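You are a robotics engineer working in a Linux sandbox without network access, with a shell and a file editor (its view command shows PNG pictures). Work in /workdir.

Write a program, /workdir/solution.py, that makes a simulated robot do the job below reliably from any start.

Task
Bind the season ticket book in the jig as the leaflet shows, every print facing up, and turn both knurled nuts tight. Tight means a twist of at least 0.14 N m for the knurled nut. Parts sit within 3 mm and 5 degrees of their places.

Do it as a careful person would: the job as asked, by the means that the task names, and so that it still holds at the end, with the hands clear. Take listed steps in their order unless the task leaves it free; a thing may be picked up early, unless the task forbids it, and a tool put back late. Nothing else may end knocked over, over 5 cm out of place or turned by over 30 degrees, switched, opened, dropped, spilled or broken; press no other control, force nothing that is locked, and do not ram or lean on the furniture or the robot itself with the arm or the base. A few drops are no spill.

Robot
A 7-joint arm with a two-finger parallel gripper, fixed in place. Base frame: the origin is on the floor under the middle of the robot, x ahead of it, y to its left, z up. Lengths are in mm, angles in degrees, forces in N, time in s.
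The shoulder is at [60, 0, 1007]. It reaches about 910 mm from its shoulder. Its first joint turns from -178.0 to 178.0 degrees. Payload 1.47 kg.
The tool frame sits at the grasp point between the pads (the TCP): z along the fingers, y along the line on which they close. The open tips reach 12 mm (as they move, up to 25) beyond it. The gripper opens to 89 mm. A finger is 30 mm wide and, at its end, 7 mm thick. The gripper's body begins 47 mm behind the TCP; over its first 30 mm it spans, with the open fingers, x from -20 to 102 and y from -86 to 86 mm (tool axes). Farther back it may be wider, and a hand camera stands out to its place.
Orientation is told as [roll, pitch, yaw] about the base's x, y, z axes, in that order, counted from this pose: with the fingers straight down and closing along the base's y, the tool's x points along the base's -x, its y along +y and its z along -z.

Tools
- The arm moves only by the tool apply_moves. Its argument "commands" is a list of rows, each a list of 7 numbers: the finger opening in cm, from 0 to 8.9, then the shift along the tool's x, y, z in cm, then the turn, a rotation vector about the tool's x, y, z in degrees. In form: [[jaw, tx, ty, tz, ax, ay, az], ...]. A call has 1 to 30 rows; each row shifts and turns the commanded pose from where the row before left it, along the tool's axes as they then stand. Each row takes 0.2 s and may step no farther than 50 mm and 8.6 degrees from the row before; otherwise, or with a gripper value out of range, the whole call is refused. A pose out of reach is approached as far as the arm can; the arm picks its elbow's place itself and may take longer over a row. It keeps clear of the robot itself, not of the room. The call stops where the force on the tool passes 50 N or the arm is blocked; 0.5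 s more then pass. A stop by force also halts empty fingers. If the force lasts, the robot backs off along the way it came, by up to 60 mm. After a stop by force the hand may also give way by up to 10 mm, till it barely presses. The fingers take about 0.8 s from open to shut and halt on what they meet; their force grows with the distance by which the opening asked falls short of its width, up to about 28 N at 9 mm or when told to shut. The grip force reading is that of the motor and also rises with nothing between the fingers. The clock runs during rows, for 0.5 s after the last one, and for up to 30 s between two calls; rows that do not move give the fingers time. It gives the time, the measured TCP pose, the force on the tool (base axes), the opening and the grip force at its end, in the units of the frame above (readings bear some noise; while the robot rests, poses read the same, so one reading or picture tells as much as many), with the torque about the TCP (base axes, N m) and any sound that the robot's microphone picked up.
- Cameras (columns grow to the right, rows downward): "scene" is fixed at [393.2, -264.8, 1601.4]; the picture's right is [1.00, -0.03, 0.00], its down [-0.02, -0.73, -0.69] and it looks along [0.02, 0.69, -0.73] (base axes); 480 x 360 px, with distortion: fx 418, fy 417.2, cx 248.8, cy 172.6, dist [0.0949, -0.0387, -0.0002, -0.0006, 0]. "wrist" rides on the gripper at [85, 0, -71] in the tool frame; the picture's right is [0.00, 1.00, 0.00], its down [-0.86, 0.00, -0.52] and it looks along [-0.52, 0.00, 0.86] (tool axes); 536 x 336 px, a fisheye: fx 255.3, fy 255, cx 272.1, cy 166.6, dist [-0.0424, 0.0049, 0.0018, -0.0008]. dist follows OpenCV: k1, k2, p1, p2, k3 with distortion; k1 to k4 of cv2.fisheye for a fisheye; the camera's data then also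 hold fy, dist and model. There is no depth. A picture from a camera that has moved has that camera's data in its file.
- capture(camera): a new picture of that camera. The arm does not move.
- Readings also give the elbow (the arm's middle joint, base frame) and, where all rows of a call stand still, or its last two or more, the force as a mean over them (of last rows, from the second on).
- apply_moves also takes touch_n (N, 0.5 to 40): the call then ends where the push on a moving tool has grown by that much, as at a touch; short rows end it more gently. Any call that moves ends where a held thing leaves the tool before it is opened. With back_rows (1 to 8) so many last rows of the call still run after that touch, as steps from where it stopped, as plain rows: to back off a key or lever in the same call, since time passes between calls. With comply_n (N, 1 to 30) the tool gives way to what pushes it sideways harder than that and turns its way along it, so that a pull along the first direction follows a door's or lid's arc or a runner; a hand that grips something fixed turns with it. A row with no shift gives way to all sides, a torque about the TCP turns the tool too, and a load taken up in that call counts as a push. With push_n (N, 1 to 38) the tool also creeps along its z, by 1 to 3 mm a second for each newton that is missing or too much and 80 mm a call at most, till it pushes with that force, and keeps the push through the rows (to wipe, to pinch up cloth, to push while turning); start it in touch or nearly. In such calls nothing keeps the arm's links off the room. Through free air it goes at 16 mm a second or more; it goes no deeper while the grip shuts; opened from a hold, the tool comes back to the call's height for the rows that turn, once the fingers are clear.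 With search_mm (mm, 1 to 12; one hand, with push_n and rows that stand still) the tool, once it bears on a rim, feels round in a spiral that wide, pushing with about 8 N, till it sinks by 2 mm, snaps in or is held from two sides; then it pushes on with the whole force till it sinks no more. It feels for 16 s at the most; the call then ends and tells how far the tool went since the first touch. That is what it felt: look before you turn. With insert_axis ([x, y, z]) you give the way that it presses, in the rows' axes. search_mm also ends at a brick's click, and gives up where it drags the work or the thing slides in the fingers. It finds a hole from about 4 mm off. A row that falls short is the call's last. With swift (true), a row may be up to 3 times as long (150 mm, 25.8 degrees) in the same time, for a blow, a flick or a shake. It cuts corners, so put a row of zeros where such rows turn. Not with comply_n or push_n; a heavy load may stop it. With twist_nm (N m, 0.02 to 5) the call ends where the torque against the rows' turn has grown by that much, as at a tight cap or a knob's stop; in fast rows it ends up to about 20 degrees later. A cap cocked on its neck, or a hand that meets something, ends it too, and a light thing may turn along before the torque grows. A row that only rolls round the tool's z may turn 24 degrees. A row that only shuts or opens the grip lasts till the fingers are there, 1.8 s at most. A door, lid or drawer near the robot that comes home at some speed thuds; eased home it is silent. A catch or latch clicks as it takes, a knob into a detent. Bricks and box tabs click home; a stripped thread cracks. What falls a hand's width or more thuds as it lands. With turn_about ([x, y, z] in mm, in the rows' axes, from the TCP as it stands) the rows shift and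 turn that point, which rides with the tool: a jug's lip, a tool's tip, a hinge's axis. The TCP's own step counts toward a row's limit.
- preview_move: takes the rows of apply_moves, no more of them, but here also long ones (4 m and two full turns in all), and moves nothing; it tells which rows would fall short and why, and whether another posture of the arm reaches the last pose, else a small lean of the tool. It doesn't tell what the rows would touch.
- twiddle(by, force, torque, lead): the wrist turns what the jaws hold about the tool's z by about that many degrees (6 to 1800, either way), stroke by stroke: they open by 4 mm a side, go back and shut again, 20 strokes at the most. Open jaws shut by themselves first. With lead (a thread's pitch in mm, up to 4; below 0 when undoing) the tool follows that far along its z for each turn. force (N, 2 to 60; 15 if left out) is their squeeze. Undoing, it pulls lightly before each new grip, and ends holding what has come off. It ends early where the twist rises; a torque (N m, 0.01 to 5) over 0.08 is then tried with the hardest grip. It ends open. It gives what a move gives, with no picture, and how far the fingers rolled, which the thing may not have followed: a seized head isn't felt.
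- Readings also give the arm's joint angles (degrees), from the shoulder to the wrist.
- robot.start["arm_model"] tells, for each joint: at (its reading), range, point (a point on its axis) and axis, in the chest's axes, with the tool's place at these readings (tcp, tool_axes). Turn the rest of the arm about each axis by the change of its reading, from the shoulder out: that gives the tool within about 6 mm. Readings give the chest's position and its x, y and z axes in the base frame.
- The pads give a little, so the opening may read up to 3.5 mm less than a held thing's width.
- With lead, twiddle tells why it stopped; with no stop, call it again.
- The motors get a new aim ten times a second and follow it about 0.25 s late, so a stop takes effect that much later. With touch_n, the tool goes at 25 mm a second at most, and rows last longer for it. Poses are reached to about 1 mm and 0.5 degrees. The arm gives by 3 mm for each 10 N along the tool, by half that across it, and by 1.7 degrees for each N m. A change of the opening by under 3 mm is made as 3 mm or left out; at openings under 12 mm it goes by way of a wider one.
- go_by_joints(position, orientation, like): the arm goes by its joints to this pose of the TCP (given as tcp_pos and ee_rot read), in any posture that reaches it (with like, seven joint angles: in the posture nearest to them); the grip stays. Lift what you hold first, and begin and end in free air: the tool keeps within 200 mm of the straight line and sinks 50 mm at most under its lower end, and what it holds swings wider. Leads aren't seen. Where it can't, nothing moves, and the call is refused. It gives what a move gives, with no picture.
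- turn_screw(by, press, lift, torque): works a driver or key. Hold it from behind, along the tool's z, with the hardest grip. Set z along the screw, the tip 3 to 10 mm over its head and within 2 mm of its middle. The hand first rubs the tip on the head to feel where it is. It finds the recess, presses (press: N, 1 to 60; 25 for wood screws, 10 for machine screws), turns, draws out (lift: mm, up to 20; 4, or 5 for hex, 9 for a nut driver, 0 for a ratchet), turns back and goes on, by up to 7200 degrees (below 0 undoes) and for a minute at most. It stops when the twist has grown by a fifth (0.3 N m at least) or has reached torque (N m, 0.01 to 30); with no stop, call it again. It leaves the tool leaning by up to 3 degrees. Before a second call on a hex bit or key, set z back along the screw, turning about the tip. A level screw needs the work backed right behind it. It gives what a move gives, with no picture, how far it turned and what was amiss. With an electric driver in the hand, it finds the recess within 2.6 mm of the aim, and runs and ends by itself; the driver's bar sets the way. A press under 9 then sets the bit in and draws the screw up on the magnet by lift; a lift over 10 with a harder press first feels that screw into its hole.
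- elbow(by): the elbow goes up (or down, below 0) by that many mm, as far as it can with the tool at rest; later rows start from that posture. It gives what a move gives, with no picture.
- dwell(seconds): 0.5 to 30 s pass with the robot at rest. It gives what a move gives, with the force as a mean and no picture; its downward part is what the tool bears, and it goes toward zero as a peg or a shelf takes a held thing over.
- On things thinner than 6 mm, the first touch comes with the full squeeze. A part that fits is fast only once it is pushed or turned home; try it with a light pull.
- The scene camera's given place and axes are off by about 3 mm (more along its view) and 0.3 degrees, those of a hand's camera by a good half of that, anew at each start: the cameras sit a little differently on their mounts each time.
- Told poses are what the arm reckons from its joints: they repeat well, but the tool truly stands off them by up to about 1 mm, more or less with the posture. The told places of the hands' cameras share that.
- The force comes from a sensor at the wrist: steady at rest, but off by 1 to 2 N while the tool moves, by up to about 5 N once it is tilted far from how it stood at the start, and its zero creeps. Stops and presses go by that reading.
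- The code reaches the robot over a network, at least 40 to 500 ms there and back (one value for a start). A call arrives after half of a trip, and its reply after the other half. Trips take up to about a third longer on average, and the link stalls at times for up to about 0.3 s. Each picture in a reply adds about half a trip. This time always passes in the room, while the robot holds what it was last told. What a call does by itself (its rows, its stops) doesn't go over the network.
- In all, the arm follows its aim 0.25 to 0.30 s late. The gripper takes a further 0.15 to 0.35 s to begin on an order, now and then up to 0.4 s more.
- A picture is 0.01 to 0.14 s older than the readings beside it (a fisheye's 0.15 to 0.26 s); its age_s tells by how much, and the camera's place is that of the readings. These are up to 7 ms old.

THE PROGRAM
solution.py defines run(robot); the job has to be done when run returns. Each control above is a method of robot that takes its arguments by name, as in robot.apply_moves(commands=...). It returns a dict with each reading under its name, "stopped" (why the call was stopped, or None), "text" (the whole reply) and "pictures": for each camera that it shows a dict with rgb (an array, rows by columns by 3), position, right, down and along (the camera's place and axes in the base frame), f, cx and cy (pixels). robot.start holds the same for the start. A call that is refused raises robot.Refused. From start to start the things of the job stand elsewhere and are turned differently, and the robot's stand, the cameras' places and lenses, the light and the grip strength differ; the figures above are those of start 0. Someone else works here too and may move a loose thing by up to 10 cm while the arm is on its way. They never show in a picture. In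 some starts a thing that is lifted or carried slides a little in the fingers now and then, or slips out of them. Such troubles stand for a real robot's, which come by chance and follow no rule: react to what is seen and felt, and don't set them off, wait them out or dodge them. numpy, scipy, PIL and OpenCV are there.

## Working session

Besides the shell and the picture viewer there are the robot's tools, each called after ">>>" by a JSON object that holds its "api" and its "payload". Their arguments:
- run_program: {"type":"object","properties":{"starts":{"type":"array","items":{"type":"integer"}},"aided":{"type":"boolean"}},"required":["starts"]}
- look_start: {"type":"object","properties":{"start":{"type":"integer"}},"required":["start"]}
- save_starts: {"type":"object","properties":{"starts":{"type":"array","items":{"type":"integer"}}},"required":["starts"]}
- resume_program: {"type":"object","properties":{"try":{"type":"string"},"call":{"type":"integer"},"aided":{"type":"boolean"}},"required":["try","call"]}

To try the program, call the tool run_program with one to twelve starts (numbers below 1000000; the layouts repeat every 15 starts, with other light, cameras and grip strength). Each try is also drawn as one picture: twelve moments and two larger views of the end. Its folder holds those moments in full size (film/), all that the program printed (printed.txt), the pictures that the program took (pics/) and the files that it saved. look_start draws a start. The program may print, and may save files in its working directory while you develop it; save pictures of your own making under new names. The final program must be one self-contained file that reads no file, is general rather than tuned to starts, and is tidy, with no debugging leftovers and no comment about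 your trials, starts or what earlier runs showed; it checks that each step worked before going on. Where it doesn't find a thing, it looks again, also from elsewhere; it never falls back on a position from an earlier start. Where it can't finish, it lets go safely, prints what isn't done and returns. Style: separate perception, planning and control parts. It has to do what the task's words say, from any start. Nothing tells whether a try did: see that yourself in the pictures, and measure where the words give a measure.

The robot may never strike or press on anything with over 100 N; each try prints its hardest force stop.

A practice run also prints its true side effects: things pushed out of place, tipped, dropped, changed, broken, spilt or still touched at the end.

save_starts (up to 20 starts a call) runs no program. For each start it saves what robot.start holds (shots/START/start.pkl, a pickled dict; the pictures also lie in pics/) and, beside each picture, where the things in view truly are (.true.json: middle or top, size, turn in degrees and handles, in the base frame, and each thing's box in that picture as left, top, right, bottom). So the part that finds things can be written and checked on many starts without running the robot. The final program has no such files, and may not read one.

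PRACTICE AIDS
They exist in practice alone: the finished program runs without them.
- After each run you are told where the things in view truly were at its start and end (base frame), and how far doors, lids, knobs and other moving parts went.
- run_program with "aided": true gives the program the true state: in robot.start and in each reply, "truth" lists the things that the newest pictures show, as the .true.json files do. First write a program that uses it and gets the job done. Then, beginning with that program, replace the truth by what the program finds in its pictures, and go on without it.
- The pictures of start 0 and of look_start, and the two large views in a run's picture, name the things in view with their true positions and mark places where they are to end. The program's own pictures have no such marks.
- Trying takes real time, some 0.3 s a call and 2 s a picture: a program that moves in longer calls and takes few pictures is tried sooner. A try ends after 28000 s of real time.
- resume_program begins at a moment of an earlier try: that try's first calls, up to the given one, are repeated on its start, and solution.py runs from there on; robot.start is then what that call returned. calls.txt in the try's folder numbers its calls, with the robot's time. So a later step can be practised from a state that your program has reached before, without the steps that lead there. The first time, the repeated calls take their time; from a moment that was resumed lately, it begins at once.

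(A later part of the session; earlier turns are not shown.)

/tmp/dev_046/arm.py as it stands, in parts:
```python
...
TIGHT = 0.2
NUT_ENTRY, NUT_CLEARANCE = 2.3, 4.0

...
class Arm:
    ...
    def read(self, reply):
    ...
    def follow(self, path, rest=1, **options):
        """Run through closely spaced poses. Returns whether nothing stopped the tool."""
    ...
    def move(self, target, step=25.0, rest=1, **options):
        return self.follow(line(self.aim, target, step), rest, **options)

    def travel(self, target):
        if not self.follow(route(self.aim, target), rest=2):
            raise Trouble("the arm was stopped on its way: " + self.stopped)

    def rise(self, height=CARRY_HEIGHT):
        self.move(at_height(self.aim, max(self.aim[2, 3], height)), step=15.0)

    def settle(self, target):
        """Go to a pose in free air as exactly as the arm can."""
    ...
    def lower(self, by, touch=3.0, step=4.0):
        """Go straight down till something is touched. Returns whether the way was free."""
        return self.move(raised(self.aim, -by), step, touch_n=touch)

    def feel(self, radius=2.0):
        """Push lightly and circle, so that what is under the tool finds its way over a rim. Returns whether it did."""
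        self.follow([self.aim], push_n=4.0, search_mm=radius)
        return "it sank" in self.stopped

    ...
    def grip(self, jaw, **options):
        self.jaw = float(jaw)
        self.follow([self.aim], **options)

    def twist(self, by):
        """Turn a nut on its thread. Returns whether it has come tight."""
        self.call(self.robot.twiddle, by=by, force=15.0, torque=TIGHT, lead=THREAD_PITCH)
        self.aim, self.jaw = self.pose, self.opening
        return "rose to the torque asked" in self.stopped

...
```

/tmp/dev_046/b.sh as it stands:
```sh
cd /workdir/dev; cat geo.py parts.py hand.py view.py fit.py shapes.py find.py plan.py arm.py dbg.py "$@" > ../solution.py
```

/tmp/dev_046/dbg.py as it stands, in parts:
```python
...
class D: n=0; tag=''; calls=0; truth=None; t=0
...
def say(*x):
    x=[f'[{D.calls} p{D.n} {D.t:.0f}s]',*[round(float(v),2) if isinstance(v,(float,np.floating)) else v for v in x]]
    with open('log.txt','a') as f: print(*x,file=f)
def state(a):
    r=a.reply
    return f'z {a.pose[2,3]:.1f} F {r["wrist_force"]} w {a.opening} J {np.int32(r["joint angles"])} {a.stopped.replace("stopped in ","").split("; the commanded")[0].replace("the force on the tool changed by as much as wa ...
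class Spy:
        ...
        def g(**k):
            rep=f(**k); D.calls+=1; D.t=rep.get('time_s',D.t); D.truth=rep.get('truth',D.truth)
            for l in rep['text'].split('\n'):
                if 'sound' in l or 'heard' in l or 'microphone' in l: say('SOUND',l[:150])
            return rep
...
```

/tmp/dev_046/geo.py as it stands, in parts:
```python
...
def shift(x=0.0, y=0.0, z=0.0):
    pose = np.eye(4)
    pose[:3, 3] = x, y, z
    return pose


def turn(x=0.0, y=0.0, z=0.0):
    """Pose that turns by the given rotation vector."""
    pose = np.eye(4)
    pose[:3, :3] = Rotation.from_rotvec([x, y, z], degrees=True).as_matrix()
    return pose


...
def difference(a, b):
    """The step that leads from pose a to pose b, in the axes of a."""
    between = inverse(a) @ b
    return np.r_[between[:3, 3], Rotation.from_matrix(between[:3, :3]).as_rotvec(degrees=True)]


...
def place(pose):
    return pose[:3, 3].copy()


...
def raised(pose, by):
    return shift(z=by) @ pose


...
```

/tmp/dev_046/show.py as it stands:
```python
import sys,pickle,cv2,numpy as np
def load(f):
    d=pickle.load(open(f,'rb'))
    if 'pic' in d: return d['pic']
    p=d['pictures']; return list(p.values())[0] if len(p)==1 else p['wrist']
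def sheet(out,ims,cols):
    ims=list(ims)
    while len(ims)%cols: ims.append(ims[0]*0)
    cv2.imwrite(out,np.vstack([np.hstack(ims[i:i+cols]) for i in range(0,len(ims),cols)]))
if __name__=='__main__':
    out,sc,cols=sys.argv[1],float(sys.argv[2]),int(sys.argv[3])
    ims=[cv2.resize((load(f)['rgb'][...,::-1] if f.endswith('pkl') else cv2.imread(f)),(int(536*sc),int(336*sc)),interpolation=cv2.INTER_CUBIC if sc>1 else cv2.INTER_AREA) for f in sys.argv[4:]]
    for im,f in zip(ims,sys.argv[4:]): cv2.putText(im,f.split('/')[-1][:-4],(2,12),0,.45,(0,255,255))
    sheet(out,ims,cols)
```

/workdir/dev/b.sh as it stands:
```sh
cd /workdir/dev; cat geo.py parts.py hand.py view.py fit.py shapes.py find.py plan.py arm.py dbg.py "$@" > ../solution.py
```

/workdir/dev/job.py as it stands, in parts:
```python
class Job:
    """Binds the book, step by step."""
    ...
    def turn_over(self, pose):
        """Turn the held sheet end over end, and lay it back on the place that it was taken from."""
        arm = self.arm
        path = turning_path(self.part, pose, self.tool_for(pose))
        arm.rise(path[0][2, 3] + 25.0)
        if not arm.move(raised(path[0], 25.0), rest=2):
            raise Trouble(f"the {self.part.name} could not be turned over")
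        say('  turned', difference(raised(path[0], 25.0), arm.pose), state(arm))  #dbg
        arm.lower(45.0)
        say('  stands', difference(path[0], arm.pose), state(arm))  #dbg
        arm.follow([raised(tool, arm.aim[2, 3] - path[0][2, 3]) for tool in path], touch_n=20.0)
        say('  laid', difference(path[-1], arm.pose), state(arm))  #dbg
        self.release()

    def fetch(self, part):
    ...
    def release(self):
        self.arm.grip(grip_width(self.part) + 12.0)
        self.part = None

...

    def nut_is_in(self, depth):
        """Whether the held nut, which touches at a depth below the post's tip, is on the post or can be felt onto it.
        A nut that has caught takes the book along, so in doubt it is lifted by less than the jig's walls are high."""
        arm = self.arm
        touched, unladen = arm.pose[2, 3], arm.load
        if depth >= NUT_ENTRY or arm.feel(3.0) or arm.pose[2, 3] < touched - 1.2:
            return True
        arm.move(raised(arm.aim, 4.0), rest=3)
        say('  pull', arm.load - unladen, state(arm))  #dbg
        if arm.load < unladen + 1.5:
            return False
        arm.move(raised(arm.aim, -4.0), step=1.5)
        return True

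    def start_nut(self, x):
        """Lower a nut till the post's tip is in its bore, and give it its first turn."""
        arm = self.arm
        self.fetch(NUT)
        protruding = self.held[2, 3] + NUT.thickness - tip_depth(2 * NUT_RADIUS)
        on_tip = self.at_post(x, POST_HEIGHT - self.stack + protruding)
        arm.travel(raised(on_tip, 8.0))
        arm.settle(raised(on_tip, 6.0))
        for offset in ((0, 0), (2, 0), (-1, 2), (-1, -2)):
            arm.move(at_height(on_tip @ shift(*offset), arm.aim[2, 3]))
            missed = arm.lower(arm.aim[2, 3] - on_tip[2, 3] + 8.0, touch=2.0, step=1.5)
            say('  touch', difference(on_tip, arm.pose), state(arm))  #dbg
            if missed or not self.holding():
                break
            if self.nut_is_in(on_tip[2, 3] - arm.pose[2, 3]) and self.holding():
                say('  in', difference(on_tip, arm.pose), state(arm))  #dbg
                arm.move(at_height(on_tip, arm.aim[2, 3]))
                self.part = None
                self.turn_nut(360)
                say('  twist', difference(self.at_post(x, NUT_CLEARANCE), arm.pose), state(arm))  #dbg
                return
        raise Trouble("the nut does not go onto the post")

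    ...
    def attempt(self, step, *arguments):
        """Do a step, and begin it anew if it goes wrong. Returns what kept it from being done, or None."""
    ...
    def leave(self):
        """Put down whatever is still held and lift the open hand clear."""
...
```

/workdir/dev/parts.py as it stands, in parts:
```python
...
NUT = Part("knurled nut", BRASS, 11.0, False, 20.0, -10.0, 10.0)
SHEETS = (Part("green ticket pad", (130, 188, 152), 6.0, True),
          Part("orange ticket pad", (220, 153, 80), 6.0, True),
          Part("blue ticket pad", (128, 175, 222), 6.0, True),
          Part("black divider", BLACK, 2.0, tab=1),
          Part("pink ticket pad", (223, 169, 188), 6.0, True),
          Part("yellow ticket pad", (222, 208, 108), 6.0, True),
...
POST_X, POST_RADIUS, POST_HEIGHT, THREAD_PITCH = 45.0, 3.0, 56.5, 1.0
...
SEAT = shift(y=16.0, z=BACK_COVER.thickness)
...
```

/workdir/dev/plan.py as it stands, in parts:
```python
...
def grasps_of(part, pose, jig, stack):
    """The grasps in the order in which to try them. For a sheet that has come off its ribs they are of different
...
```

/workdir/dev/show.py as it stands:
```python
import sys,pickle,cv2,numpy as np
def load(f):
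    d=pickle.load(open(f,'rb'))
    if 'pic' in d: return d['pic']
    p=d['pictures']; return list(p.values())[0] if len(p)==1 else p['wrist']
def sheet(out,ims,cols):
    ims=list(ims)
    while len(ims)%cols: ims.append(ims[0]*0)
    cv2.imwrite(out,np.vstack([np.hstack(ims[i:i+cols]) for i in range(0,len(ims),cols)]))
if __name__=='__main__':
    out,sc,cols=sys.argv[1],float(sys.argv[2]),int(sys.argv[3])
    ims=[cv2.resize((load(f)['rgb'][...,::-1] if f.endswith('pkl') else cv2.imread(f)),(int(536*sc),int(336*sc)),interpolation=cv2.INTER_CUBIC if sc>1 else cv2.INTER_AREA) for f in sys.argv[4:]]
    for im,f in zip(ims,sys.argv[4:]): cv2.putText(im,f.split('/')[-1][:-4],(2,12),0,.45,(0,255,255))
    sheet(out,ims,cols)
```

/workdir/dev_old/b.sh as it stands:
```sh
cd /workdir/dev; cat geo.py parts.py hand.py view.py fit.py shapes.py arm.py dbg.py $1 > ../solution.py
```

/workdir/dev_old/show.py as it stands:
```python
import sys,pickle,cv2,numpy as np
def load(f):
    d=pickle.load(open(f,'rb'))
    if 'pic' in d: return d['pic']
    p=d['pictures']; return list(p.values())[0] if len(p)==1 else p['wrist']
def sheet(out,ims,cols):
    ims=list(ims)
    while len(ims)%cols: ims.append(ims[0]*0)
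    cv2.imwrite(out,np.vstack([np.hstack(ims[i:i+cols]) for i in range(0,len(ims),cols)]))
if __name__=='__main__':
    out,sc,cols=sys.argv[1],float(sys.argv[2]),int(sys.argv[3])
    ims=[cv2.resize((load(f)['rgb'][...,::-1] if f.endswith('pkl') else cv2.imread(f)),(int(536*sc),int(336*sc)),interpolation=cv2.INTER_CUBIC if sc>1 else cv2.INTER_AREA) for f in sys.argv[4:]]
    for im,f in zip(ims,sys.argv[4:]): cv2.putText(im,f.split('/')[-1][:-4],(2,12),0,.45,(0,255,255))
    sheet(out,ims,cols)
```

```bash
cd /workdir; cut -c1-200 runs/047_start102/log.txt; python3 dev/show.py v/a.png 0.75 4 $(ls runs/047_start102/*.pkl | grep -v survey)
```

```text
[1 p0 0s] TROUBLE dropped z 854.6 F [-0.4, 0.1, -0.5] w 32.7 J [ 11  37  47  96 -31  59 -66] 
[17 p6 612s] front cover True lead [411.01 419.91 741.82] 137.13 0.3 [0.68 0.98 1.74]
[19 p7 626s]   measure True [-0.96  0.53  0.84 -0.09  0.38 -0.19] 0.84 1.48 mis 2.54
[19 p7 626s]   measure False [-0.96  0.53  0.84 -0.09  0.38 -0.19] 0.84 1.48 mis 0.39
[19 p7 626s]   close draw (False, array([411.4 , 418.83, 742.68]), 0.09475001383084936) z 844.6 F [-0.2, 0.3, -0.3] w 88.9 J [ 46  23   4 107  -1  49 -85] 
[21 p8 632s]   measure True [-0.06  0.32  0.3  -0.09 -0.06  0.02] 0.76 1.37 mis 2.46
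[21 p8 632s]   measure False [-0.06  0.32  0.3  -0.09 -0.06  0.02] 0.76 1.37 mis 0.4
[21 p8 632s]   close draw (False, array([411.22, 418.56, 743.  ]), 0.11029480327093452) z 844.9 F [-0.1, 0.2, -0.1] w 88.9 J [ 46  22   4 108  -2  49 -85] 
[21 p8 632s] front cover True lead [411.01 419.91 741.82] 137.13 0.3 [0.68 0.98 1.74]
[23 p9 646s]   measure True [-1.08  0.95  0.91  0.02  0.34 -0.18] 0.86 1.48 mis 2.58
[23 p9 646s]   measure False [-1.08  0.95  0.91  0.02  0.34 -0.18] 0.86 1.48 mis 0.38
[23 p9 646s]   close draw (False, array([411.2 , 418.45, 742.72]), 0.10328513963830914) z 844.7 F [-0.1, 0.1, -0.2] w 88.9 J [ 46  22   4 108  -2  49 -85] 
[25 p10 652s]   measure True [-0.21 -0.13  0.08 -0.08 -0.17  0.01] 0.82 1.43 mis 2.5
[25 p10 652s]   measure False [-0.21 -0.13  0.08 -0.08 -0.17  0.01] 0.82 1.43 mis 0.38
[25 p10 652s]   close draw (False, array([411.45, 418.4 , 742.83]), 0.12328538810840922) z 844.8 F [-0.2, 0.2, -0.1] w 88.9 J [ 45  22   4 108  -2  49 -85] 
[29 p10 665s]   drag from [0.67 1.13 0.33] z 767.0 F [-0.6, -1.3, 5.2] w 0.0 J [ 47  31   2 110  -1  38 -83] 
[31 p10 673s]   drag to [  0.95 -29.99   0.59] z 766.7 F [1.1, 1.3, 4.9] w 0.0 J [ 47  26   2 117  -2  35 -83] 
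[46 p16 699s] front cover True lead [397.31 407.58 742.8 ] 137.01 0.18 [0.7  0.96 1.69]
[48 p17 712s]   measure True [-2.29 -0.59  0.94  0.06  0.31 -0.11] 0.86 1.51 mis 2.22
[48 p17 712s]   measure False [-2.29 -0.59  0.94  0.06  0.31 -0.11] 0.86 1.51 mis 0.41
[48 p17 712s]   close aside (False, array([399.41, 406.43, 743.71]), 0.23492873147885412) z 805.2 F [-0.3, 0.1, 0.3] w 63.5 J [ 16  36  47 108 -50  62 132] 
[50 p18 718s]   measure True [ 0.01 -0.11  0.53 -0.15  0.15  0.06] 0.94 1.6 mis 2.41
[50 p18 718s]   measure False [ 0.01 -0.11  0.53 -0.15  0.15  0.06] 0.94 1.6 mis 0.37
[50 p18 718s]   close aside (False, array([399.46, 406.53, 744.29]), 0.32283759324705424) z 806.1 F [-0.2, 0.1, 0.4] w 63.5 J [ 16  36  47 107 -50  62 133] 
[55 p18 727s]   first short 2.22 z 763.6 F [-0.4, -0.1, 1.4] w 63.5 J [ 18  41  44 108 -55  59 136] row 5: touch
[56 p18 729s]   grip z 766.0 F [-0.3, 0.3, 3.1] w 52.1 J [ 18  40  44 108 -55  59 136] 
[58 p19 730s]   held [-0.56 -0.61 -1.83 -0.28 -0.45  0.08] 0.95 moved 0.03
[60 p19 738s]   put aside [-0.1   0.42 -0.61 -0.17 -0.13 -0.3 ] z 780.9 F [-0.5, 0.1, 0.7] w 52.1 J [  5  44  38  96 -54  58 115] row 7: touch
[64 p20 747s]   measure True [ 0.04  1.94  0.47  0.26 -0.18 -0.26] 0.92 1.57 mis 3.36
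[64 p20 747s]   measure False [ 0.04  1.94  0.47  0.26 -0.18 -0.26] 0.92 1.57 mis 0.29
[64 p20 747s]   close turn (False, array([575.63, 303.63, 758.4 ]), 0.3119511067367709) z 818.5 F [0.8, 0.0, -0.8] w 63.8 J [ -13   88   81   42  -34   98 -103] 
[70 p20 758s]   grip z 773.6 F [0.7, 0.0, -0.7] w 52.4 J [ -14   91   79   44  -35   95 -105] 
[73 p20 766s]   turned [ 0.35 -1.46 -0.85 -0.27 -0.4  -0.1 ] z 908.0 F [0.2, 0.0, 1.5] w 52.1 J [  7  47  57  93 -89 100 -49] 
[74 p20 769s]   stands [ 9.38 -1.7   5.08 -0.25 -0.4  -0.16] z 872.2 F [0.1, -0.2, 2.5] w 52.1 J [  9  50  54  94 -91  99 -46] row 11: touch
[75 p20 775s]   laid [ 0.39  0.18 10.13 -0.2  -0.1   0.1 ] z 796.9 F [0.1, -0.7, 1.2] w 52.1 J [-14  65  72  94 -65  73 -61] 
[79 p21 784s]   measure True [-1.17  0.22 -0.33 -0.37 -0.06 -0.34] 0.84 1.47 mis 0.3
[79 p21 784s]   measure False [-1.17  0.22 -0.33 -0.37 -0.06 -0.34] 0.84 1.47 mis 2.63
[79 p21 784s]   close fit (True, array([576.34, 302.57, 758.17]), 0.26058230179882635) z 817.6 F [-0.3, 0.2, -0.1] w 63.8 J [ -8  48  52  91 -41  61 101] 
[85 p21 795s]   grip z 771.8 F [-0.4, 0.1, 0.2] w 52.1 J [ -8  52  49  93 -45  57 102] 
[89 p22 804s]   held [-0.48 -0.73  0.26  0.16  0.04  0.41] 0.93 moved -0.07
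[89 p22 804s]   posts [-1.01 -1.83 -0.14  0.   -0.    0.92] 0.8
[94 p22 811s]   lower: room -2.08 below tips 10.32 z 817.5 F [-0.5, 0.1, -0.2] w 52.1 J [  3  66  73  84 -64  76 -54] 
[99 p22 821s]   bed 0.3 z 825.0 F [-1.7, -2.1, 6.4] w 0.0 J [  6  67  72  79 -64  78 -56] 
```

View /workdir/v/a.png

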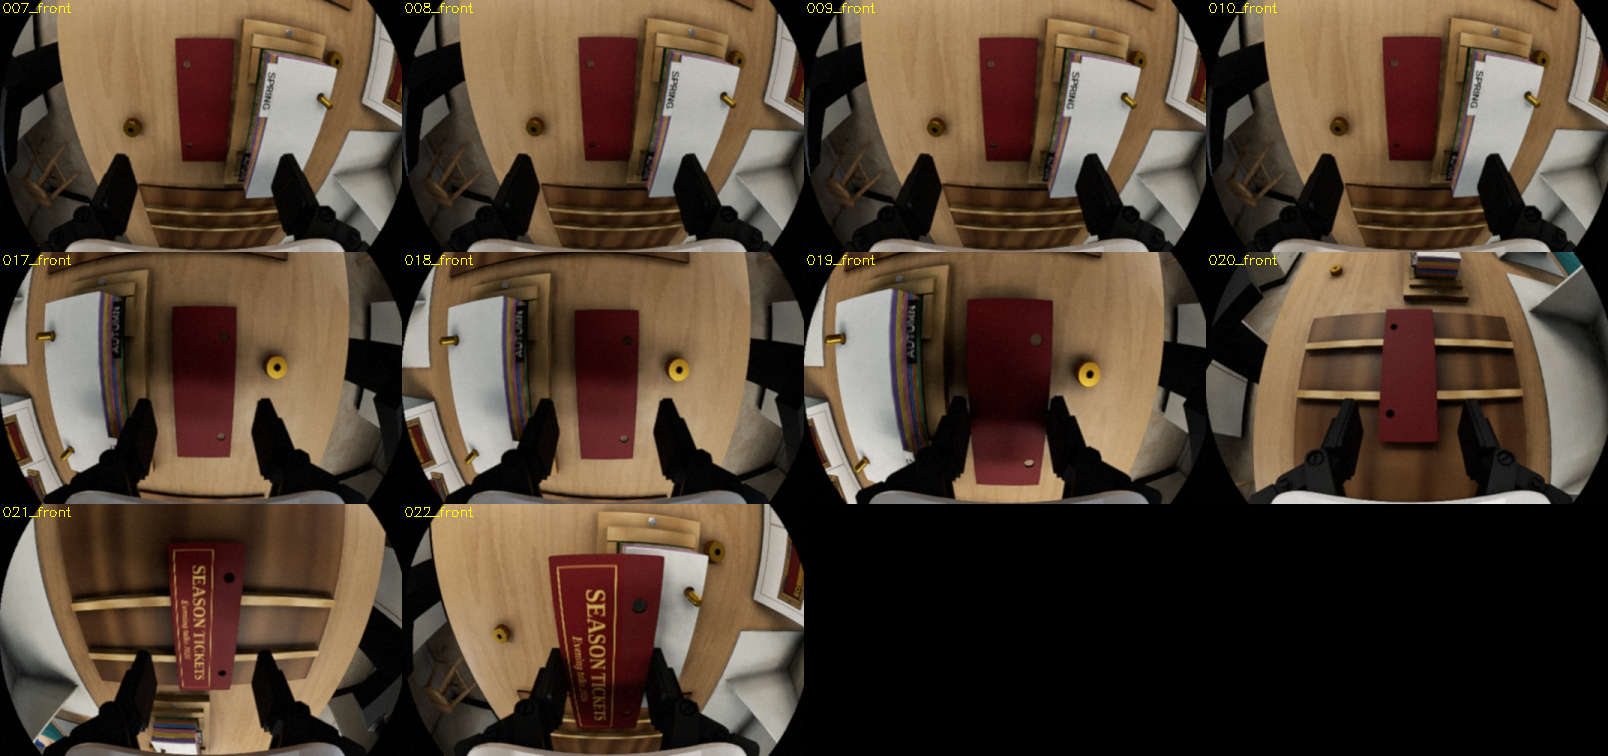

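```bash
cd /workdir; python3 - <<'E'
p='dev/job.py'; s=open(p).read()
a='''        say('  laid', difference(path[-1], arm.pose), state(arm))  #dbg
        self.release()
'''
assert a in s
s=s.replace(a,a+'        self.views = []\n'); open(p,'w').write(s)
E
cat > dev/r100.py <<'E'
def run(robot):
    robot=Spy(robot)
    robot.start['pictures']['scene']=robot.capture(camera='scene')['pictures']['scene']
    job=Job(robot); arm=job.arm; arm.jaw=0.0; job.part=NUT
    def tr(tag):
        robot.capture(camera='scene')
        T=D.truth['things'] if isinstance(D.truth,dict) else D.truth
        print(tag,place(arm.pose),state(arm),[(t['name'][:5],t['centre'],t['size'] if 'nut' in t['name'] else t['yaw']) for t in T if t['name'] in('knurled nut','back cover') and t['centre'][2]>770])
    tr('start')
    on_tip=raised(arm.pose,-6.0)
    arm.move(arm.aim)
    missed=arm.lower(14.0,touch=2.0,step=1.5); tr(f'lower {missed} depth {on_tip[2,3]-arm.pose[2,3]:.2f}')
    r=arm.feel(3.0); tr(f'feel {r} depth {on_tip[2,3]-arm.pose[2,3]:.2f}'); print(arm.reply['text'][:600])
    r=arm.feel(3.0); tr(f'feel {r} depth {on_tip[2,3]-arm.pose[2,3]:.2f}')
    arm.move(raised(arm.aim,4.0),rest=3); tr('pull')
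    arm.move(raised(arm.aim,-4.0),step=1.5); tr('back')
    arm.twist(360); tr('twist')
E
sh dev/b.sh job.py r100.py
```

```text
(no output)
```

>>> {"api": "resume_program", "payload": {"try": "046_start100", "call": 283, "aided": true}}

```text
start 100: the program ran to its end; ended at 668 s after 16 calls; force stops 0; side effects: none; picture: runs/048_start100/film.png
truly, at the start (base frame, mm): back cover middle [397.0, 300.0, 770.0], turned -42.0 degrees; green ticket pad middle [622.0, 215.0, 758.0], turned -36.0 degrees; orange ticket pad middle [112.0, 599.0, 758.0], turned -35.0 degrees; blue ticket pad middle [810.0, 184.0, 758.0], turned -36.0 degrees; black divider middle [705.0, 41.0, 756.0], turned -36.0 degrees; pink ticket pad middle [212.0, 741.0, 758.0], turned -35.0 degrees; yellow ticket pad middle [570.0, 145.0, 758.0], turned -36.0 degrees; purple ticket pad middle [251.0, 501.0, 758.0], turned -35.0 degrees; white divider middle [160.0, 667.0, 756.0], turned -35.0 degrees; front cover middle [758.0, 114.0, 756.0], turned -36.0 degrees; binding strap middle [351.0, 643.0, 756.0], turned -35.0 degrees; knurled nut middle [619.0, 412.0, 745.0], turned 165.0 degrees; knurled nut middle [363.0, 436.0, 745.0], turned -18.0 degrees; ribbed board middle [690.0, 165.0, 747.0], turned -36.0 degrees
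truly, at the end (base frame, mm): back cover middle [502.0, 432.0, 782.0], turned -45.0 degrees; green ticket pad middle [502.0, 432.0, 759.0], turned -45.0 degrees; orange ticket pad middle [502.0, 433.0, 765.0], turned -45.0 degrees; blue ticket pad middle [503.0, 432.0, 771.0], turned -45.0 degrees; black divider middle [500.0, 430.0, 775.0], turned -45.0 degrees; pink ticket pad middle [502.0, 433.0, 778.0], turned -45.0 degrees; yellow ticket pad middle [502.0, 433.0, 784.0], turned -45.0 degrees; purple ticket pad middle [502.0, 433.0, 790.0], turned -45.0 degrees; white divider middle [499.0, 430.0, 794.0], turned -45.0 degrees; front cover middle [502.0, 432.0, 797.0], turned -45.0 degrees; binding strap middle [513.0, 443.0, 800.0], turned 135.0 degrees; knurled nut middle [481.0, 475.0, 812.0], turned -75.0 degrees; knurled nut middle [363.0, 436.0, 745.0], turned -18.0 degrees; ticket book leaflet middle [502.0, 753.0, 873.0], turned -44.0 degrees; ribbed board middle [232.0, 621.0, 747.0], turned -35.0 degrees; box leaflet middle [821.0, 432.0, 873.0], turned 135.0 degrees
truly, parts that move: teal box right side turns from 90 (shut) to 0 (open) degrees: 0 at the start, 0 to 0 on the way, 0 at the end
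start [479.9 475.7 845.4] z 845.4 F [0.1, -0.2, -0.2] w 20.1 J [ 34  40  18  81 -13  60 -78]  [('back ', [502.0, 432.0, 782.0], -45.0), ('knurl', [480.0, 475.0, 823.0], [20.0, 20.0, 11.0])]
lower False depth 0.40 [479.9 475.4 839. ] z 839.0 F [0.7, 0.1, 0.1] w 20.1 J [ 34  41  18  81 -13  59 -78] row 7: touch [('back ', [502.0, 432.0, 782.0], -45.0), ('knurl', [480.0, 475.0, 817.0], [20.0, 20.0, 11.0])]
feel True depth 4.20 [483.5 477.  835.2] z 835.2 F [0.3, -0.7, 1.0] w 20.1 J [ 34  42  18  79 -14  60 -78] row 2: it sank and bears again, or is held from two sides [('back ', [503.0, 432.0, 783.0], -45.0), ('knurl', [484.0, 476.0, 813.0], [20.0, 20.0, 11.0])]
time_s: 625.5
tcp_pos: [483.5, 477.0, 835.2]
ee_rot: [-0.8, 0.3, -45.1]
wrist_force: [0.3, -0.7, 1.0]
mean force: [0.52, -1.07, 3.55]
moment: [0.0, -0.01, -0.03]
grip_width: 20.1
gripper_force: 27.9
joint angles: [34.8, 42.5, 18.8, 79.9, -14.0, 60.7, -78.9]
elbow: [243.0, 147.9, 1189.0]
joints allow a turn about the tool's z of: [280.0, -110.0]
the tool went since the first touch: [3.0, 1.5, -0.1]
chest position: [-0.2, -0.2, 1007.0]
chest axes: [[1.0, -0.0001, 0.0], [0.0001, 1.0, 0.0], [0.0, 0.0, 1.0]]
stopped in row 2: it sank and bears again, or is held from two sides; the commanded pose is
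feel False depth 5.60 [482.6 477.  833.8] z 833.8 F [-5.0, 0.5, 3.8] w 20.1 J [ 34  43  19  79 -14  61 -80]  [('back ', [503.0, 433.0, 782.0], -45.0), ('knurl', [483.0, 476.0, 813.0], [20.0, 20.0, 11.0])]
pull [483.6 476.  834.3] z 834.3 F [-3.2, 1.3, -1.7] w 20.1 J [ 34  43  19  79 -14  61 -80]  [('back ', [503.0, 432.0, 783.0], -45.0), ('knurl', [484.0, 476.0, 814.0], [20.0, 20.0, 11.0])]
back [483.5 476.3 833.8] z 833.8 F [-5.4, 0.2, 3.5] w 20.1 J [ 34  43  19  79 -14  61 -80]  [('back ', [503.0, 432.0, 782.0], -45.0), ('knurl', [484.0, 476.0, 813.0], [20.0, 20.0, 11.0])]
twist [484.1 475.7 832.8] z 832.8 F [0.0, -0.4, 0.3] w 30.8 J [55 41 -9 79  7 60 88]  [('back ', [502.0, 432.0, 782.0], -45.0), ('knurl', [481.0, 475.0, 812.0], [20.0, 20.0, 11.0])]
```

```bash
cd /workdir; python3 - <<'E'
def edit(p,pairs):
    s=open(p).read()
    for a,b in pairs:
        if isinstance(a,tuple): a=s[s.index(a[0]):s.index(a[1])]
        assert s.count(a)==1,(p,a,s.count(a))
        s=s.replace(a,b)
    open(p,'w').write(s)
edit('dev/job.py',[
(('    def nut_is_in','    def start_nut'),'''    def nut_is_in(self, on_tip, unladen):
        """Whether the held nut, which touches the post, goes onto it under a light push or can be felt onto it.
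        A nut that has caught takes the book along, so in doubt it is lifted by less than the jig's walls are high."""
        arm = self.arm
        arm.follow([arm.aim], rest=4, push_n=4.0)
        pushed = arm.pose[2, 3]
        say('  pushed', on_tip[2, 3] - pushed, state(arm))  #dbg
        if pushed < on_tip[2, 3] - NUT_ENTRY or arm.feel(3.0) or arm.pose[2, 3] < pushed - 1.2:
            return True
        arm.move(raised(arm.aim, 5.0), rest=3)
        say('  pull', arm.load - unladen, state(arm))  #dbg
        if arm.load < unladen + 1.0:
            return False
        arm.move(raised(arm.aim, -4.0), step=1.5)
        return True

'''),
('''        arm.settle(raised(on_tip, 6.0))
''','''        arm.settle(raised(on_tip, 6.0))
        unladen = arm.load
'''),
('self.nut_is_in(on_tip[2, 3] - arm.pose[2, 3])','self.nut_is_in(on_tip, unladen)'),
])
edit('dev/arm.py',[('NUT_ENTRY, NUT_CLEARANCE = 2.3, 4.0','NUT_ENTRY, NUT_CLEARANCE = 3.2, 4.0')])
E
cat > dev/r100.py <<'E'
def run(robot):
    robot=Spy(robot)
    robot.start['pictures']['scene']=robot.capture(camera='scene')['pictures']['scene']
    job=Job(robot); arm=job.arm; arm.jaw=0.0
    arm.mount=shift(-1.96,-0.63,4.81)@arm.mount
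    job.jig=shift(502,432,752)@turn(z=-45); job.posts=job.jig@SEAT; job.stack=46.0; job.touch_bias=0.7; job.surveys=1
    job.stack=sum(p.thickness for p in SHEETS)
    pose=shift(519,569,751); g=grasps_of(NUT,pose,job.jig,job.stack)[0]
    arm.travel(raised(pose@g.tool,10)); arm.lower(14); arm.grip(32); arm.rise()
    global ATTEMPTS
    ATTEMPTS=3
    for x in (-POST_X,POST_X): print(job.attempt(job.add_nut,x))
    job.leave()
E
python3 dev/final.py; sh dev/b.sh job.py r100.py
```

```text
unused ['_', '__init__', 'run']
undefined []
long [] lines 1492
```

>>> {"api": "resume_program", "payload": {"try": "046_start100", "call": 283, "aided": true}}

```text
start 100: the program ran to its end; ended at 1149 s after 112 calls; force stops 0; side effects: none; picture: runs/049_start100/film.png
truly, at the start (base frame, mm): back cover middle [397.0, 300.0, 770.0], turned -42.0 degrees; green ticket pad middle [622.0, 215.0, 758.0], turned -36.0 degrees; orange ticket pad middle [112.0, 599.0, 758.0], turned -35.0 degrees; blue ticket pad middle [810.0, 184.0, 758.0], turned -36.0 degrees; black divider middle [705.0, 41.0, 756.0], turned -36.0 degrees; pink ticket pad middle [212.0, 741.0, 758.0], turned -35.0 degrees; yellow ticket pad middle [570.0, 145.0, 758.0], turned -36.0 degrees; purple ticket pad middle [251.0, 501.0, 758.0], turned -35.0 degrees; white divider middle [160.0, 667.0, 756.0], turned -35.0 degrees; front cover middle [758.0, 114.0, 756.0], turned -36.0 degrees; binding strap middle [351.0, 643.0, 756.0], turned -35.0 degrees; knurled nut middle [619.0, 412.0, 745.0], turned 165.0 degrees; knurled nut middle [363.0, 436.0, 745.0], turned -18.0 degrees; ribbed board middle [690.0, 165.0, 747.0], turned -36.0 degrees
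truly, at the end (base frame, mm): back cover middle [502.0, 432.0, 782.0], turned -45.0 degrees; green ticket pad middle [502.0, 432.0, 759.0], turned -45.0 degrees; orange ticket pad middle [502.0, 432.0, 765.0], turned -46.0 degrees; blue ticket pad middle [503.0, 432.0, 771.0], turned -45.0 degrees; black divider middle [500.0, 429.0, 775.0], turned -45.0 degrees; pink ticket pad middle [502.0, 432.0, 779.0], turned -46.0 degrees; yellow ticket pad middle [502.0, 433.0, 785.0], turned -45.0 degrees; purple ticket pad middle [502.0, 433.0, 791.0], turned -45.0 degrees; white divider middle [499.0, 430.0, 795.0], turned -45.0 degrees; front cover middle [502.0, 432.0, 797.0], turned -45.0 degrees; binding strap middle [514.0, 443.0, 800.0], turned 134.0 degrees; knurled nut middle [482.0, 475.0, 807.0], turned -100.0 degrees; knurled nut middle [545.0, 411.0, 807.0], turned -96.0 degrees; box leaflet middle [821.0, 432.0, 873.0], turned 135.0 degrees; ticket book leaflet middle [502.0, 753.0, 873.0], turned -44.0 degrees; ribbed board middle [690.0, 165.0, 747.0], turned -36.0 degrees
truly, parts that move: teal box right front ear turns from 90 (shut) to 0 (open) degrees: -0 at the start, -0 to -0 on the way, -0 at the end
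None
None
```

```bash
cd /workdir; cut -c1-180 runs/049_start100/log.txt
```

```text
[19 p6 650s] knurled nut True lead [361.22 437.15 751.24] -37.25 0.04 [1.24 0.88 1.58]
[21 p7 662s]   measure True [ -6.73 -12.48  14.78   0.    -0.04  -0.  ] 0.32 0.45 mis 0.73
[21 p7 662s]   close fit None z 812.1 F [-0.2, -0.2, 0.3] w 32.3 J [  54   23    0  113    0   43 -139] 
[21 p7 662s] knurled nut True lead [517.83 568.45 751.  ] -37.45 0.1 [1.18 0.88 1.55]
[23 p8 667s]   measure True [ 0.93 -0.99  0.39  0.14 -0.18  0.  ] 0.79 1.47 mis 0.06
[23 p8 667s]   close aside (True, array([517.97, 567.1 , 751.39]), 0.1399254536841279) z 813.9 F [-0.1, 0.4, 0.4] w 32.3 J [  50   59    0   52    0   61 -143] 
[29 p8 676s]   grip z 769.9 F [0.3, 0.1, 0.8] w 20.1 J [  50   63    1   54   -1   57 -143] 
[32 p8 684s]   put aside [ 0.44  0.23  0.48 -0.13  0.09  0.05] z 770.0 F [-0.1, 0.2, 0.3] w 20.1 J [  45   22   -1  126    1   26 -144] row 7: touch
[35 p9 689s]   measure True [ 1.37  0.35  0.39  0.11 -0.07  0.  ] 0.82 1.5 mis 0.11
[35 p9 689s]   close fit (True, array([425.44, 353.5 , 751.39]), 0.13320670662775427) z 812.0 F [0.1, -0.1, 0.2] w 31.9 J [  42   19    1  118    0   41 -150] 
[41 p9 698s]   grip z 768.7 F [0.2, 0.2, 0.4] w 20.1 J [  44   25    0  119    0   35 -150] 
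[49 p9 712s]   touch [ 0.54 -0.16  3.61 -0.   -0.2  -0.  ] z 836.2 F [0.6, 0.4, 0.7] w 19.8 J [ 54  40  -7  82   5  58 -89] row 9: touch
[50 p9 714s]   pushed 3.71 z 836.1 F [-0.3, -0.6, 3.8] w 19.8 J [ 54  40  -7  82   5  58 -89] 
[50 p9 714s]   in [ 0.61 -0.09  3.71 -0.   -0.2  -0.  ] z 836.1 F [-0.3, -0.6, 3.8] w 19.8 J [ 54  40  -7  82   5  58 -89] 
[52 p9 734s]   twist [   0.82   -0.3    -4.8    -0.47   -0.   -179.9 ] z 835.0 F [0.2, -0.1, 0.3] w 30.8 J [ 64  42 -22  82  17  59  83] 
[54 p9 785s]   twist [  -0.88   -1.15    2.      0.16    0.78 -179.8 ] 720.0 5 z 828.2 F [0.4, -0.2, 0.2] w 30.8 J [54 40 -8 82  6 57 89] 
[56 p9 836s]   twist [  -0.03   -0.3     2.8     0.47   -0.15 -179.4 ] 720.0 5 z 827.4 F [0.2, 0.0, 0.0] w 29.6 J [51 40 -4 82  3 56 92] 
[58 p9 881s]   twist [ -1.02  -0.3    1.3   -0.26   0.18 163.5 ] 391.0 5 z 828.9 F [0.1, 0.4, 0.0] w 29.6 J [48 40  0 83  0 56 77] the twist at the wrist rose to the torque asked f
[62 p9 893s]   nut top 10.4 z 836.6 F [-1.2, -2.4, 6.5] w 0.0 J [ 27  43  29  81 -22  60 -74] 
[62 p9 893s] knurled nut True lead [361.22 437.15 751.24] -37.25 0.04 [1.24 0.88 1.58]
[64 p10 901s]   measure True [ -7.6  -11.35  14.63  -0.01  -0.03  -0.  ] 0.39 0.52 mis 0.71
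[64 p10 901s]   close fit None z 808.5 F [0.4, 0.1, 0.0] w 31.9 J [  15   31   43  112  -29   47 -119] 
[78 p16 930s] knurled nut True lead [382.04 513.86 751.13] -25.45 0.07 [1.23 1.   1.74]
[81 p17 944s]   measure True [ 1.23 -0.29 -0.31 -0.1  -0.03 -0.  ] 0.86 1.54 mis 0.09
[81 p17 944s]   close fit (True, array([383.03, 513.08, 750.82]), 0.04366132667628884) z 812.8 F [0.4, 0.3, 0.1] w 31.9 J [  48   36   12   92   -9   51 -131] 
[86 p17 952s]   first short 2.88 z 769.9 F [0.6, -0.3, 0.6] w 31.9 J [  47   40   11   93  -10   46 -130] row 6: touch
[87 p17 954s]   grip z 770.0 F [-0.2, -1.3, 3.5] w 20.1 J [  47   40   11   93  -10   46 -130] 
[95 p17 968s]   touch [-0.18 -0.37  3.98  0.1  -0.2  -0.2 ] z 837.7 F [0.0, -0.2, 0.6] w 20.1 J [ 40  39   0  81   0  58 -94] row 9: touch
[96 p17 970s]   pushed 4.08 z 837.6 F [-1.4, -1.4, 4.4] w 20.1 J [ 40  40   0  81   0  58 -94] 
[96 p17 970s]   in [-0.25  0.12  4.08  0.1  -0.2  -0.2 ] z 837.6 F [-1.4, -1.4, 4.4] w 20.1 J [ 40  40   0  81   0  58 -94] 
[98 p17 991s]   twist [   0.03   -0.02   -6.3     0.32   -0.47 -179.5 ] z 836.5 F [0.1, 0.0, 0.3] w 30.8 J [ 54  41 -19  82  14  58  77] 
[100 p17 1043s]   twist [  -0.75   -0.8     2.2    -1.88   -0.32 -179.39] 720.0 6 z 828.0 F [0.5, 0.1, 0.2] w 30.8 J [45 40 -7 82  7 57 81] 
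[102 p17 1094s]   twist [  -0.68   -0.3     1.8    -0.63    0.62 -179.2 ] 720.0 6 z 828.4 F [0.6, -0.3, 0.2] w 30.8 J [43 41 -4 81  3 58 83] 
[104 p17 1131s]   twist [  0.66  -1.22   1.2   -0.19  -0.25 158.4 ] 364.0 4 z 829.0 F [0.3, -0.4, 0.2] w 30.8 J [40 40  0 82  0 57 63] the twist at the wrist rose to the torque ask
[108 p17 1143s]   nut top 10.3 z 836.5 F [-0.7, -1.0, 5.6] w 0.0 J [ 19  43  28  81 -22  60 -82] 
```

```bash
cd /workdir; python3 dev/final.py; grep -c "dbg\|say(" solution.py; cp solution.py /tmp/solution_050.py
```

```text
unused ['_', '__init__', 'run']
undefined []
long [] lines 1492
0
```

>>> {"api": "run_program", "payload": {"starts": [103,104,96,97], "aided": false}}

```text
start 103: the program ran to its end; ended at 1012 s after 340 calls; force stops 0; side effects: none; picture: runs/050_start103/film.png
truly, at the start (base frame, mm): back cover middle [88.0, 513.0, 770.0], turned -40.0 degrees; green ticket pad middle [543.0, 271.0, 758.0], turned -50.0 degrees; orange ticket pad middle [55.0, 649.0, 758.0], turned -45.0 degrees; blue ticket pad middle [719.0, 196.0, 758.0], turned -50.0 degrees; black divider middle [583.0, 82.0, 756.0], turned -50.0 degrees; pink ticket pad middle [178.0, 772.0, 758.0], turned -45.0 degrees; yellow ticket pad middle [476.0, 215.0, 758.0], turned -50.0 degrees; purple ticket pad middle [175.0, 529.0, 758.0], turned -45.0 degrees; white divider middle [114.0, 708.0, 756.0], turned -45.0 degrees; front cover middle [652.0, 140.0, 756.0], turned -50.0 degrees; binding strap middle [298.0, 652.0, 756.0], turned -45.0 degrees; knurled nut middle [517.0, 410.0, 745.0], turned 60.0 degrees; knurled nut middle [460.0, 108.0, 745.0], turned 149.0 degrees; ribbed board middle [177.0, 651.0, 747.0],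 turned -45.0 degrees; ticket book leaflet middle [381.0, 805.0, 873.0], turned -47.0 degrees
truly, at the end (base frame, mm): back cover middle [396.0, 467.0, 782.0], turned -45.0 degrees; green ticket pad middle [396.0, 467.0, 759.0], turned -45.0 degrees; orange ticket pad middle [397.0, 467.0, 765.0], turned -45.0 degrees; blue ticket pad middle [397.0, 467.0, 771.0], turned -45.0 degrees; black divider middle [394.0, 464.0, 775.0], turned -45.0 degrees; pink ticket pad middle [397.0, 467.0, 779.0], turned -45.0 degrees; yellow ticket pad middle [396.0, 468.0, 785.0], turned -45.0 degrees; purple ticket pad middle [396.0, 468.0, 791.0], turned -45.0 degrees; white divider middle [393.0, 464.0, 795.0], turned -45.0 degrees; front cover middle [396.0, 466.0, 797.0], turned -45.0 degrees; binding strap middle [407.0, 478.0, 800.0], turned -45.0 degrees; knurled nut middle [440.0, 446.0, 807.0], turned -111.0 degrees; knurled nut middle [376.0, 510.0, 807.0], turned 40.0 degrees; box leaflet middle [715.0, 468.0, 873.0], turned 135.0 degrees; ribbed board middle [597.0, 206.0, 747.0], turned -50.0 degrees; ticket book leaflet middle [381.0, 805.0, 873.0], turned -47.0 degrees
truly, parts that move: teal box right side turns from 90 (shut) to 0 (open) degrees: 0 at the start, 0 to 0 on the way, 0 at the end
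The book is bound and both nuts are tight.

start 104: the program ran to its end; ended at 1154 s after 404 calls; force stops 0; side effects: none; picture: runs/050_start104/film.png
truly, at the start (base frame, mm): back cover middle [317.0, 423.0, 770.0], turned 95.0 degrees; green ticket pad middle [565.0, 337.0, 758.0], turned -43.0 degrees; orange ticket pad middle [56.0, 672.0, 758.0], turned -46.0 degrees; blue ticket pad middle [748.0, 284.0, 758.0], turned -43.0 degrees; black divider middle [626.0, 155.0, 756.0], turned -43.0 degrees; pink ticket pad middle [182.0, 792.0, 758.0], turned -46.0 degrees; yellow ticket pad middle [505.0, 274.0, 758.0], turned -43.0 degrees; purple ticket pad middle [174.0, 549.0, 758.0], turned -46.0 degrees; white divider middle [116.0, 730.0, 756.0], turned -46.0 degrees; front cover middle [688.0, 220.0, 756.0], turned -43.0 degrees; binding strap middle [299.0, 669.0, 756.0], turned -46.0 degrees; knurled nut middle [368.0, 320.0, 745.0], turned -22.0 degrees; knurled nut middle [406.0, 372.0, 745.0], turned -153.0 degrees; ribbed board middle [178.0, 671.0, 747.0], turned -46.0 degrees
truly, at the end (base frame, mm): back cover middle [431.0, 503.0, 782.0], turned -45.0 degrees; green ticket pad middle [431.0, 502.0, 759.0], turned -45.0 degrees; orange ticket pad middle [431.0, 503.0, 765.0], turned -45.0 degrees; blue ticket pad middle [431.0, 503.0, 771.0], turned -45.0 degrees; black divider middle [429.0, 500.0, 775.0], turned -45.0 degrees; pink ticket pad middle [431.0, 502.0, 779.0], turned -44.0 degrees; yellow ticket pad middle [431.0, 503.0, 785.0], turned -45.0 degrees; purple ticket pad middle [431.0, 503.0, 791.0], turned -45.0 degrees; white divider middle [429.0, 500.0, 795.0], turned -44.0 degrees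; front cover middle [431.0, 502.0, 797.0], turned -44.0 degrees; binding strap middle [442.0, 514.0, 800.0], turned 135.0 degrees; knurled nut middle [410.0, 545.0, 807.0], turned -169.0 degrees; knurled nut middle [474.0, 482.0, 807.0], turned 67.0 degrees; box leaflet middle [750.0, 503.0, 873.0], turned 135.0 degrees; ribbed board middle [627.0, 279.0, 747.0], turned -43.0 degrees; ticket book leaflet middle [421.0, 811.0, 873.0], turned -47.0 degrees
truly, parts that move: teal box right side turns from 90 (shut) to 0 (open) degrees: 0 at the start, 0 to 0 on the way, 0 at the end
Setback: the arm was stopped on its way: stopped in row 4: the held thing left the tool; the commanded pose is now the measured one.
The book is bound and both nuts are tight.

start 96: the program ran to its end; ended at 1070 s after 349 calls; force stops 0; side effects: none; picture: runs/050_start96/film.png
truly, at the start (base frame, mm): back cover middle [354.0, 434.0, 780.0], turned 51.0 degrees; green ticket pad middle [552.0, 279.0, 758.0], turned -50.0 degrees; orange ticket pad middle [35.0, 664.0, 758.0], turned -42.0 degrees; blue ticket pad middle [728.0, 206.0, 758.0], turned -50.0 degrees; black divider middle [593.0, 91.0, 756.0], turned -50.0 degrees; pink ticket pad middle [153.0, 792.0, 758.0], turned -42.0 degrees; yellow ticket pad middle [485.0, 223.0, 758.0], turned -50.0 degrees; purple ticket pad middle [161.0, 549.0, 758.0], turned -42.0 degrees; white divider middle [92.0, 725.0, 756.0], turned -42.0 degrees; front cover middle [662.0, 150.0, 756.0], turned -50.0 degrees; binding strap middle [278.0, 677.0, 756.0], turned -42.0 degrees; knurled nut middle [477.0, 509.0, 745.0], turned 167.0 degrees; knurled nut middle [376.0, 349.0, 745.0], turned 50.0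 degrees; ribbed board middle [607.0, 215.0, 747.0], turned -50.0 degrees
truly, at the end (base frame, mm): back cover middle [396.0, 467.0, 782.0], turned -45.0 degrees; green ticket pad middle [396.0, 467.0, 759.0], turned -45.0 degrees; orange ticket pad middle [396.0, 467.0, 765.0], turned -45.0 degrees; blue ticket pad middle [396.0, 467.0, 771.0], turned -45.0 degrees; black divider middle [393.0, 465.0, 775.0], turned -45.0 degrees; pink ticket pad middle [396.0, 468.0, 779.0], turned -45.0 degrees; yellow ticket pad middle [396.0, 467.0, 785.0], turned -44.0 degrees; purple ticket pad middle [396.0, 468.0, 791.0], turned -45.0 degrees; white divider middle [393.0, 465.0, 795.0], turned -45.0 degrees; front cover middle [395.0, 467.0, 797.0], turned -45.0 degrees; binding strap middle [407.0, 479.0, 800.0], turned -45.0 degrees; knurled nut middle [439.0, 447.0, 807.0], turned -35.0 degrees; knurled nut middle [375.0, 510.0, 807.0], turned -86.0 degrees; box leaflet middle [715.0, 468.0, 873.0], turned 135.0 degrees; ribbed board middle [607.0, 215.0, 747.0], turned -50.0 degrees; ticket book leaflet middle [380.0, 812.0, 873.0], turned -42.0 degrees
truly, parts that move: teal box right lid wing turns from 90 (shut) to 0 (open) degrees: 0 at the start, 0 to 0 on the way, 0 at the end; teal box right side turns from 90 (shut) to 0 (open) degrees: 0 at the start, 0 to 0 on the way, 0 at the end
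The book is bound and both nuts are tight.

start 97: the program ran to its end; ended at 1243 s after 431 calls; force stops 0; side effects: none; picture: runs/050_start97/film.png
truly, at the start (base frame, mm): back cover middle [356.0, 306.0, 770.0], turned -63.0 degrees; green ticket pad middle [503.0, 193.0, 758.0], turned -49.0 degrees; orange ticket pad middle [52.0, 592.0, 758.0], turned -50.0 degrees; blue ticket pad middle [680.0, 123.0, 758.0], turned -49.0 degrees; black divider middle [547.0, 6.0, 756.0], turned -49.0 degrees; pink ticket pad middle [186.0, 703.0, 758.0], turned -50.0 degrees; yellow ticket pad middle [437.0, 136.0, 758.0], turned -49.0 degrees; purple ticket pad middle [161.0, 461.0, 758.0], turned -50.0 degrees; white divider middle [116.0, 645.0, 756.0], turned -50.0 degrees; front cover middle [615.0, 66.0, 756.0], turned -49.0 degrees; binding strap middle [295.0, 573.0, 756.0], turned -50.0 degrees; knurled nut middle [94.0, 417.0, 745.0], turned 19.0 degrees; knurled nut middle [443.0, 504.0, 745.0], turned 66.0 degrees; ribbed board middle [559.0, 130.0, 747.0], turned -49.0 degrees; box leaflet middle [715.0, 397.0, 873.0], turned 135.0 degrees
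truly, at the end (base frame, mm): back cover middle [396.0, 396.0, 782.0], turned -45.0 degrees; green ticket pad middle [396.0, 396.0, 759.0], turned -45.0 degrees; orange ticket pad middle [397.0, 396.0, 765.0], turned -45.0 degrees; blue ticket pad middle [396.0, 396.0, 771.0], turned -45.0 degrees; black divider middle [394.0, 393.0, 775.0], turned -44.0 degrees; pink ticket pad middle [396.0, 397.0, 779.0], turned -45.0 degrees; yellow ticket pad middle [396.0, 397.0, 785.0], turned -45.0 degrees; purple ticket pad middle [396.0, 396.0, 791.0], turned -45.0 degrees; white divider middle [393.0, 394.0, 795.0], turned -45.0 degrees; front cover middle [396.0, 396.0, 797.0], turned -45.0 degrees; binding strap middle [408.0, 408.0, 800.0], turned 135.0 degrees; knurled nut middle [439.0, 376.0, 807.0], turned -94.0 degrees; knurled nut middle [375.0, 439.0, 807.0], turned -101.0 degrees; box leaflet middle [715.0, 397.0, 873.0], turned 135.0 degrees; ribbed board middle [559.0, 130.0, 747.0], turned -49.0 degrees; ribbed board middle [173.0, 582.0, 747.0], turned -50.0 degrees
truly, parts that move: teal box right side turns from 90 (shut) to 0 (open) degrees: 0 at the start, 0 to 0 on the way, 0 at the end; teal box right front ear turns from 90 (shut) to 0 (open) degrees: -0 at the start, -0 to -0 on the way, -0 at the end
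Setback: the arm was stopped on its way: stopped in row 9: the held thing left the tool; the commanded pose is now the measured one.
Setback: the white divider did not come up with the hand.
Setback: the white divider did not come up with the hand.
The book is bound and both nuts are tight.
```

```bash
cd /workdir; cmp solution.py /tmp/solution_050.py && echo same; wc -l solution.py
```

```text
same
1492 solution.py
```

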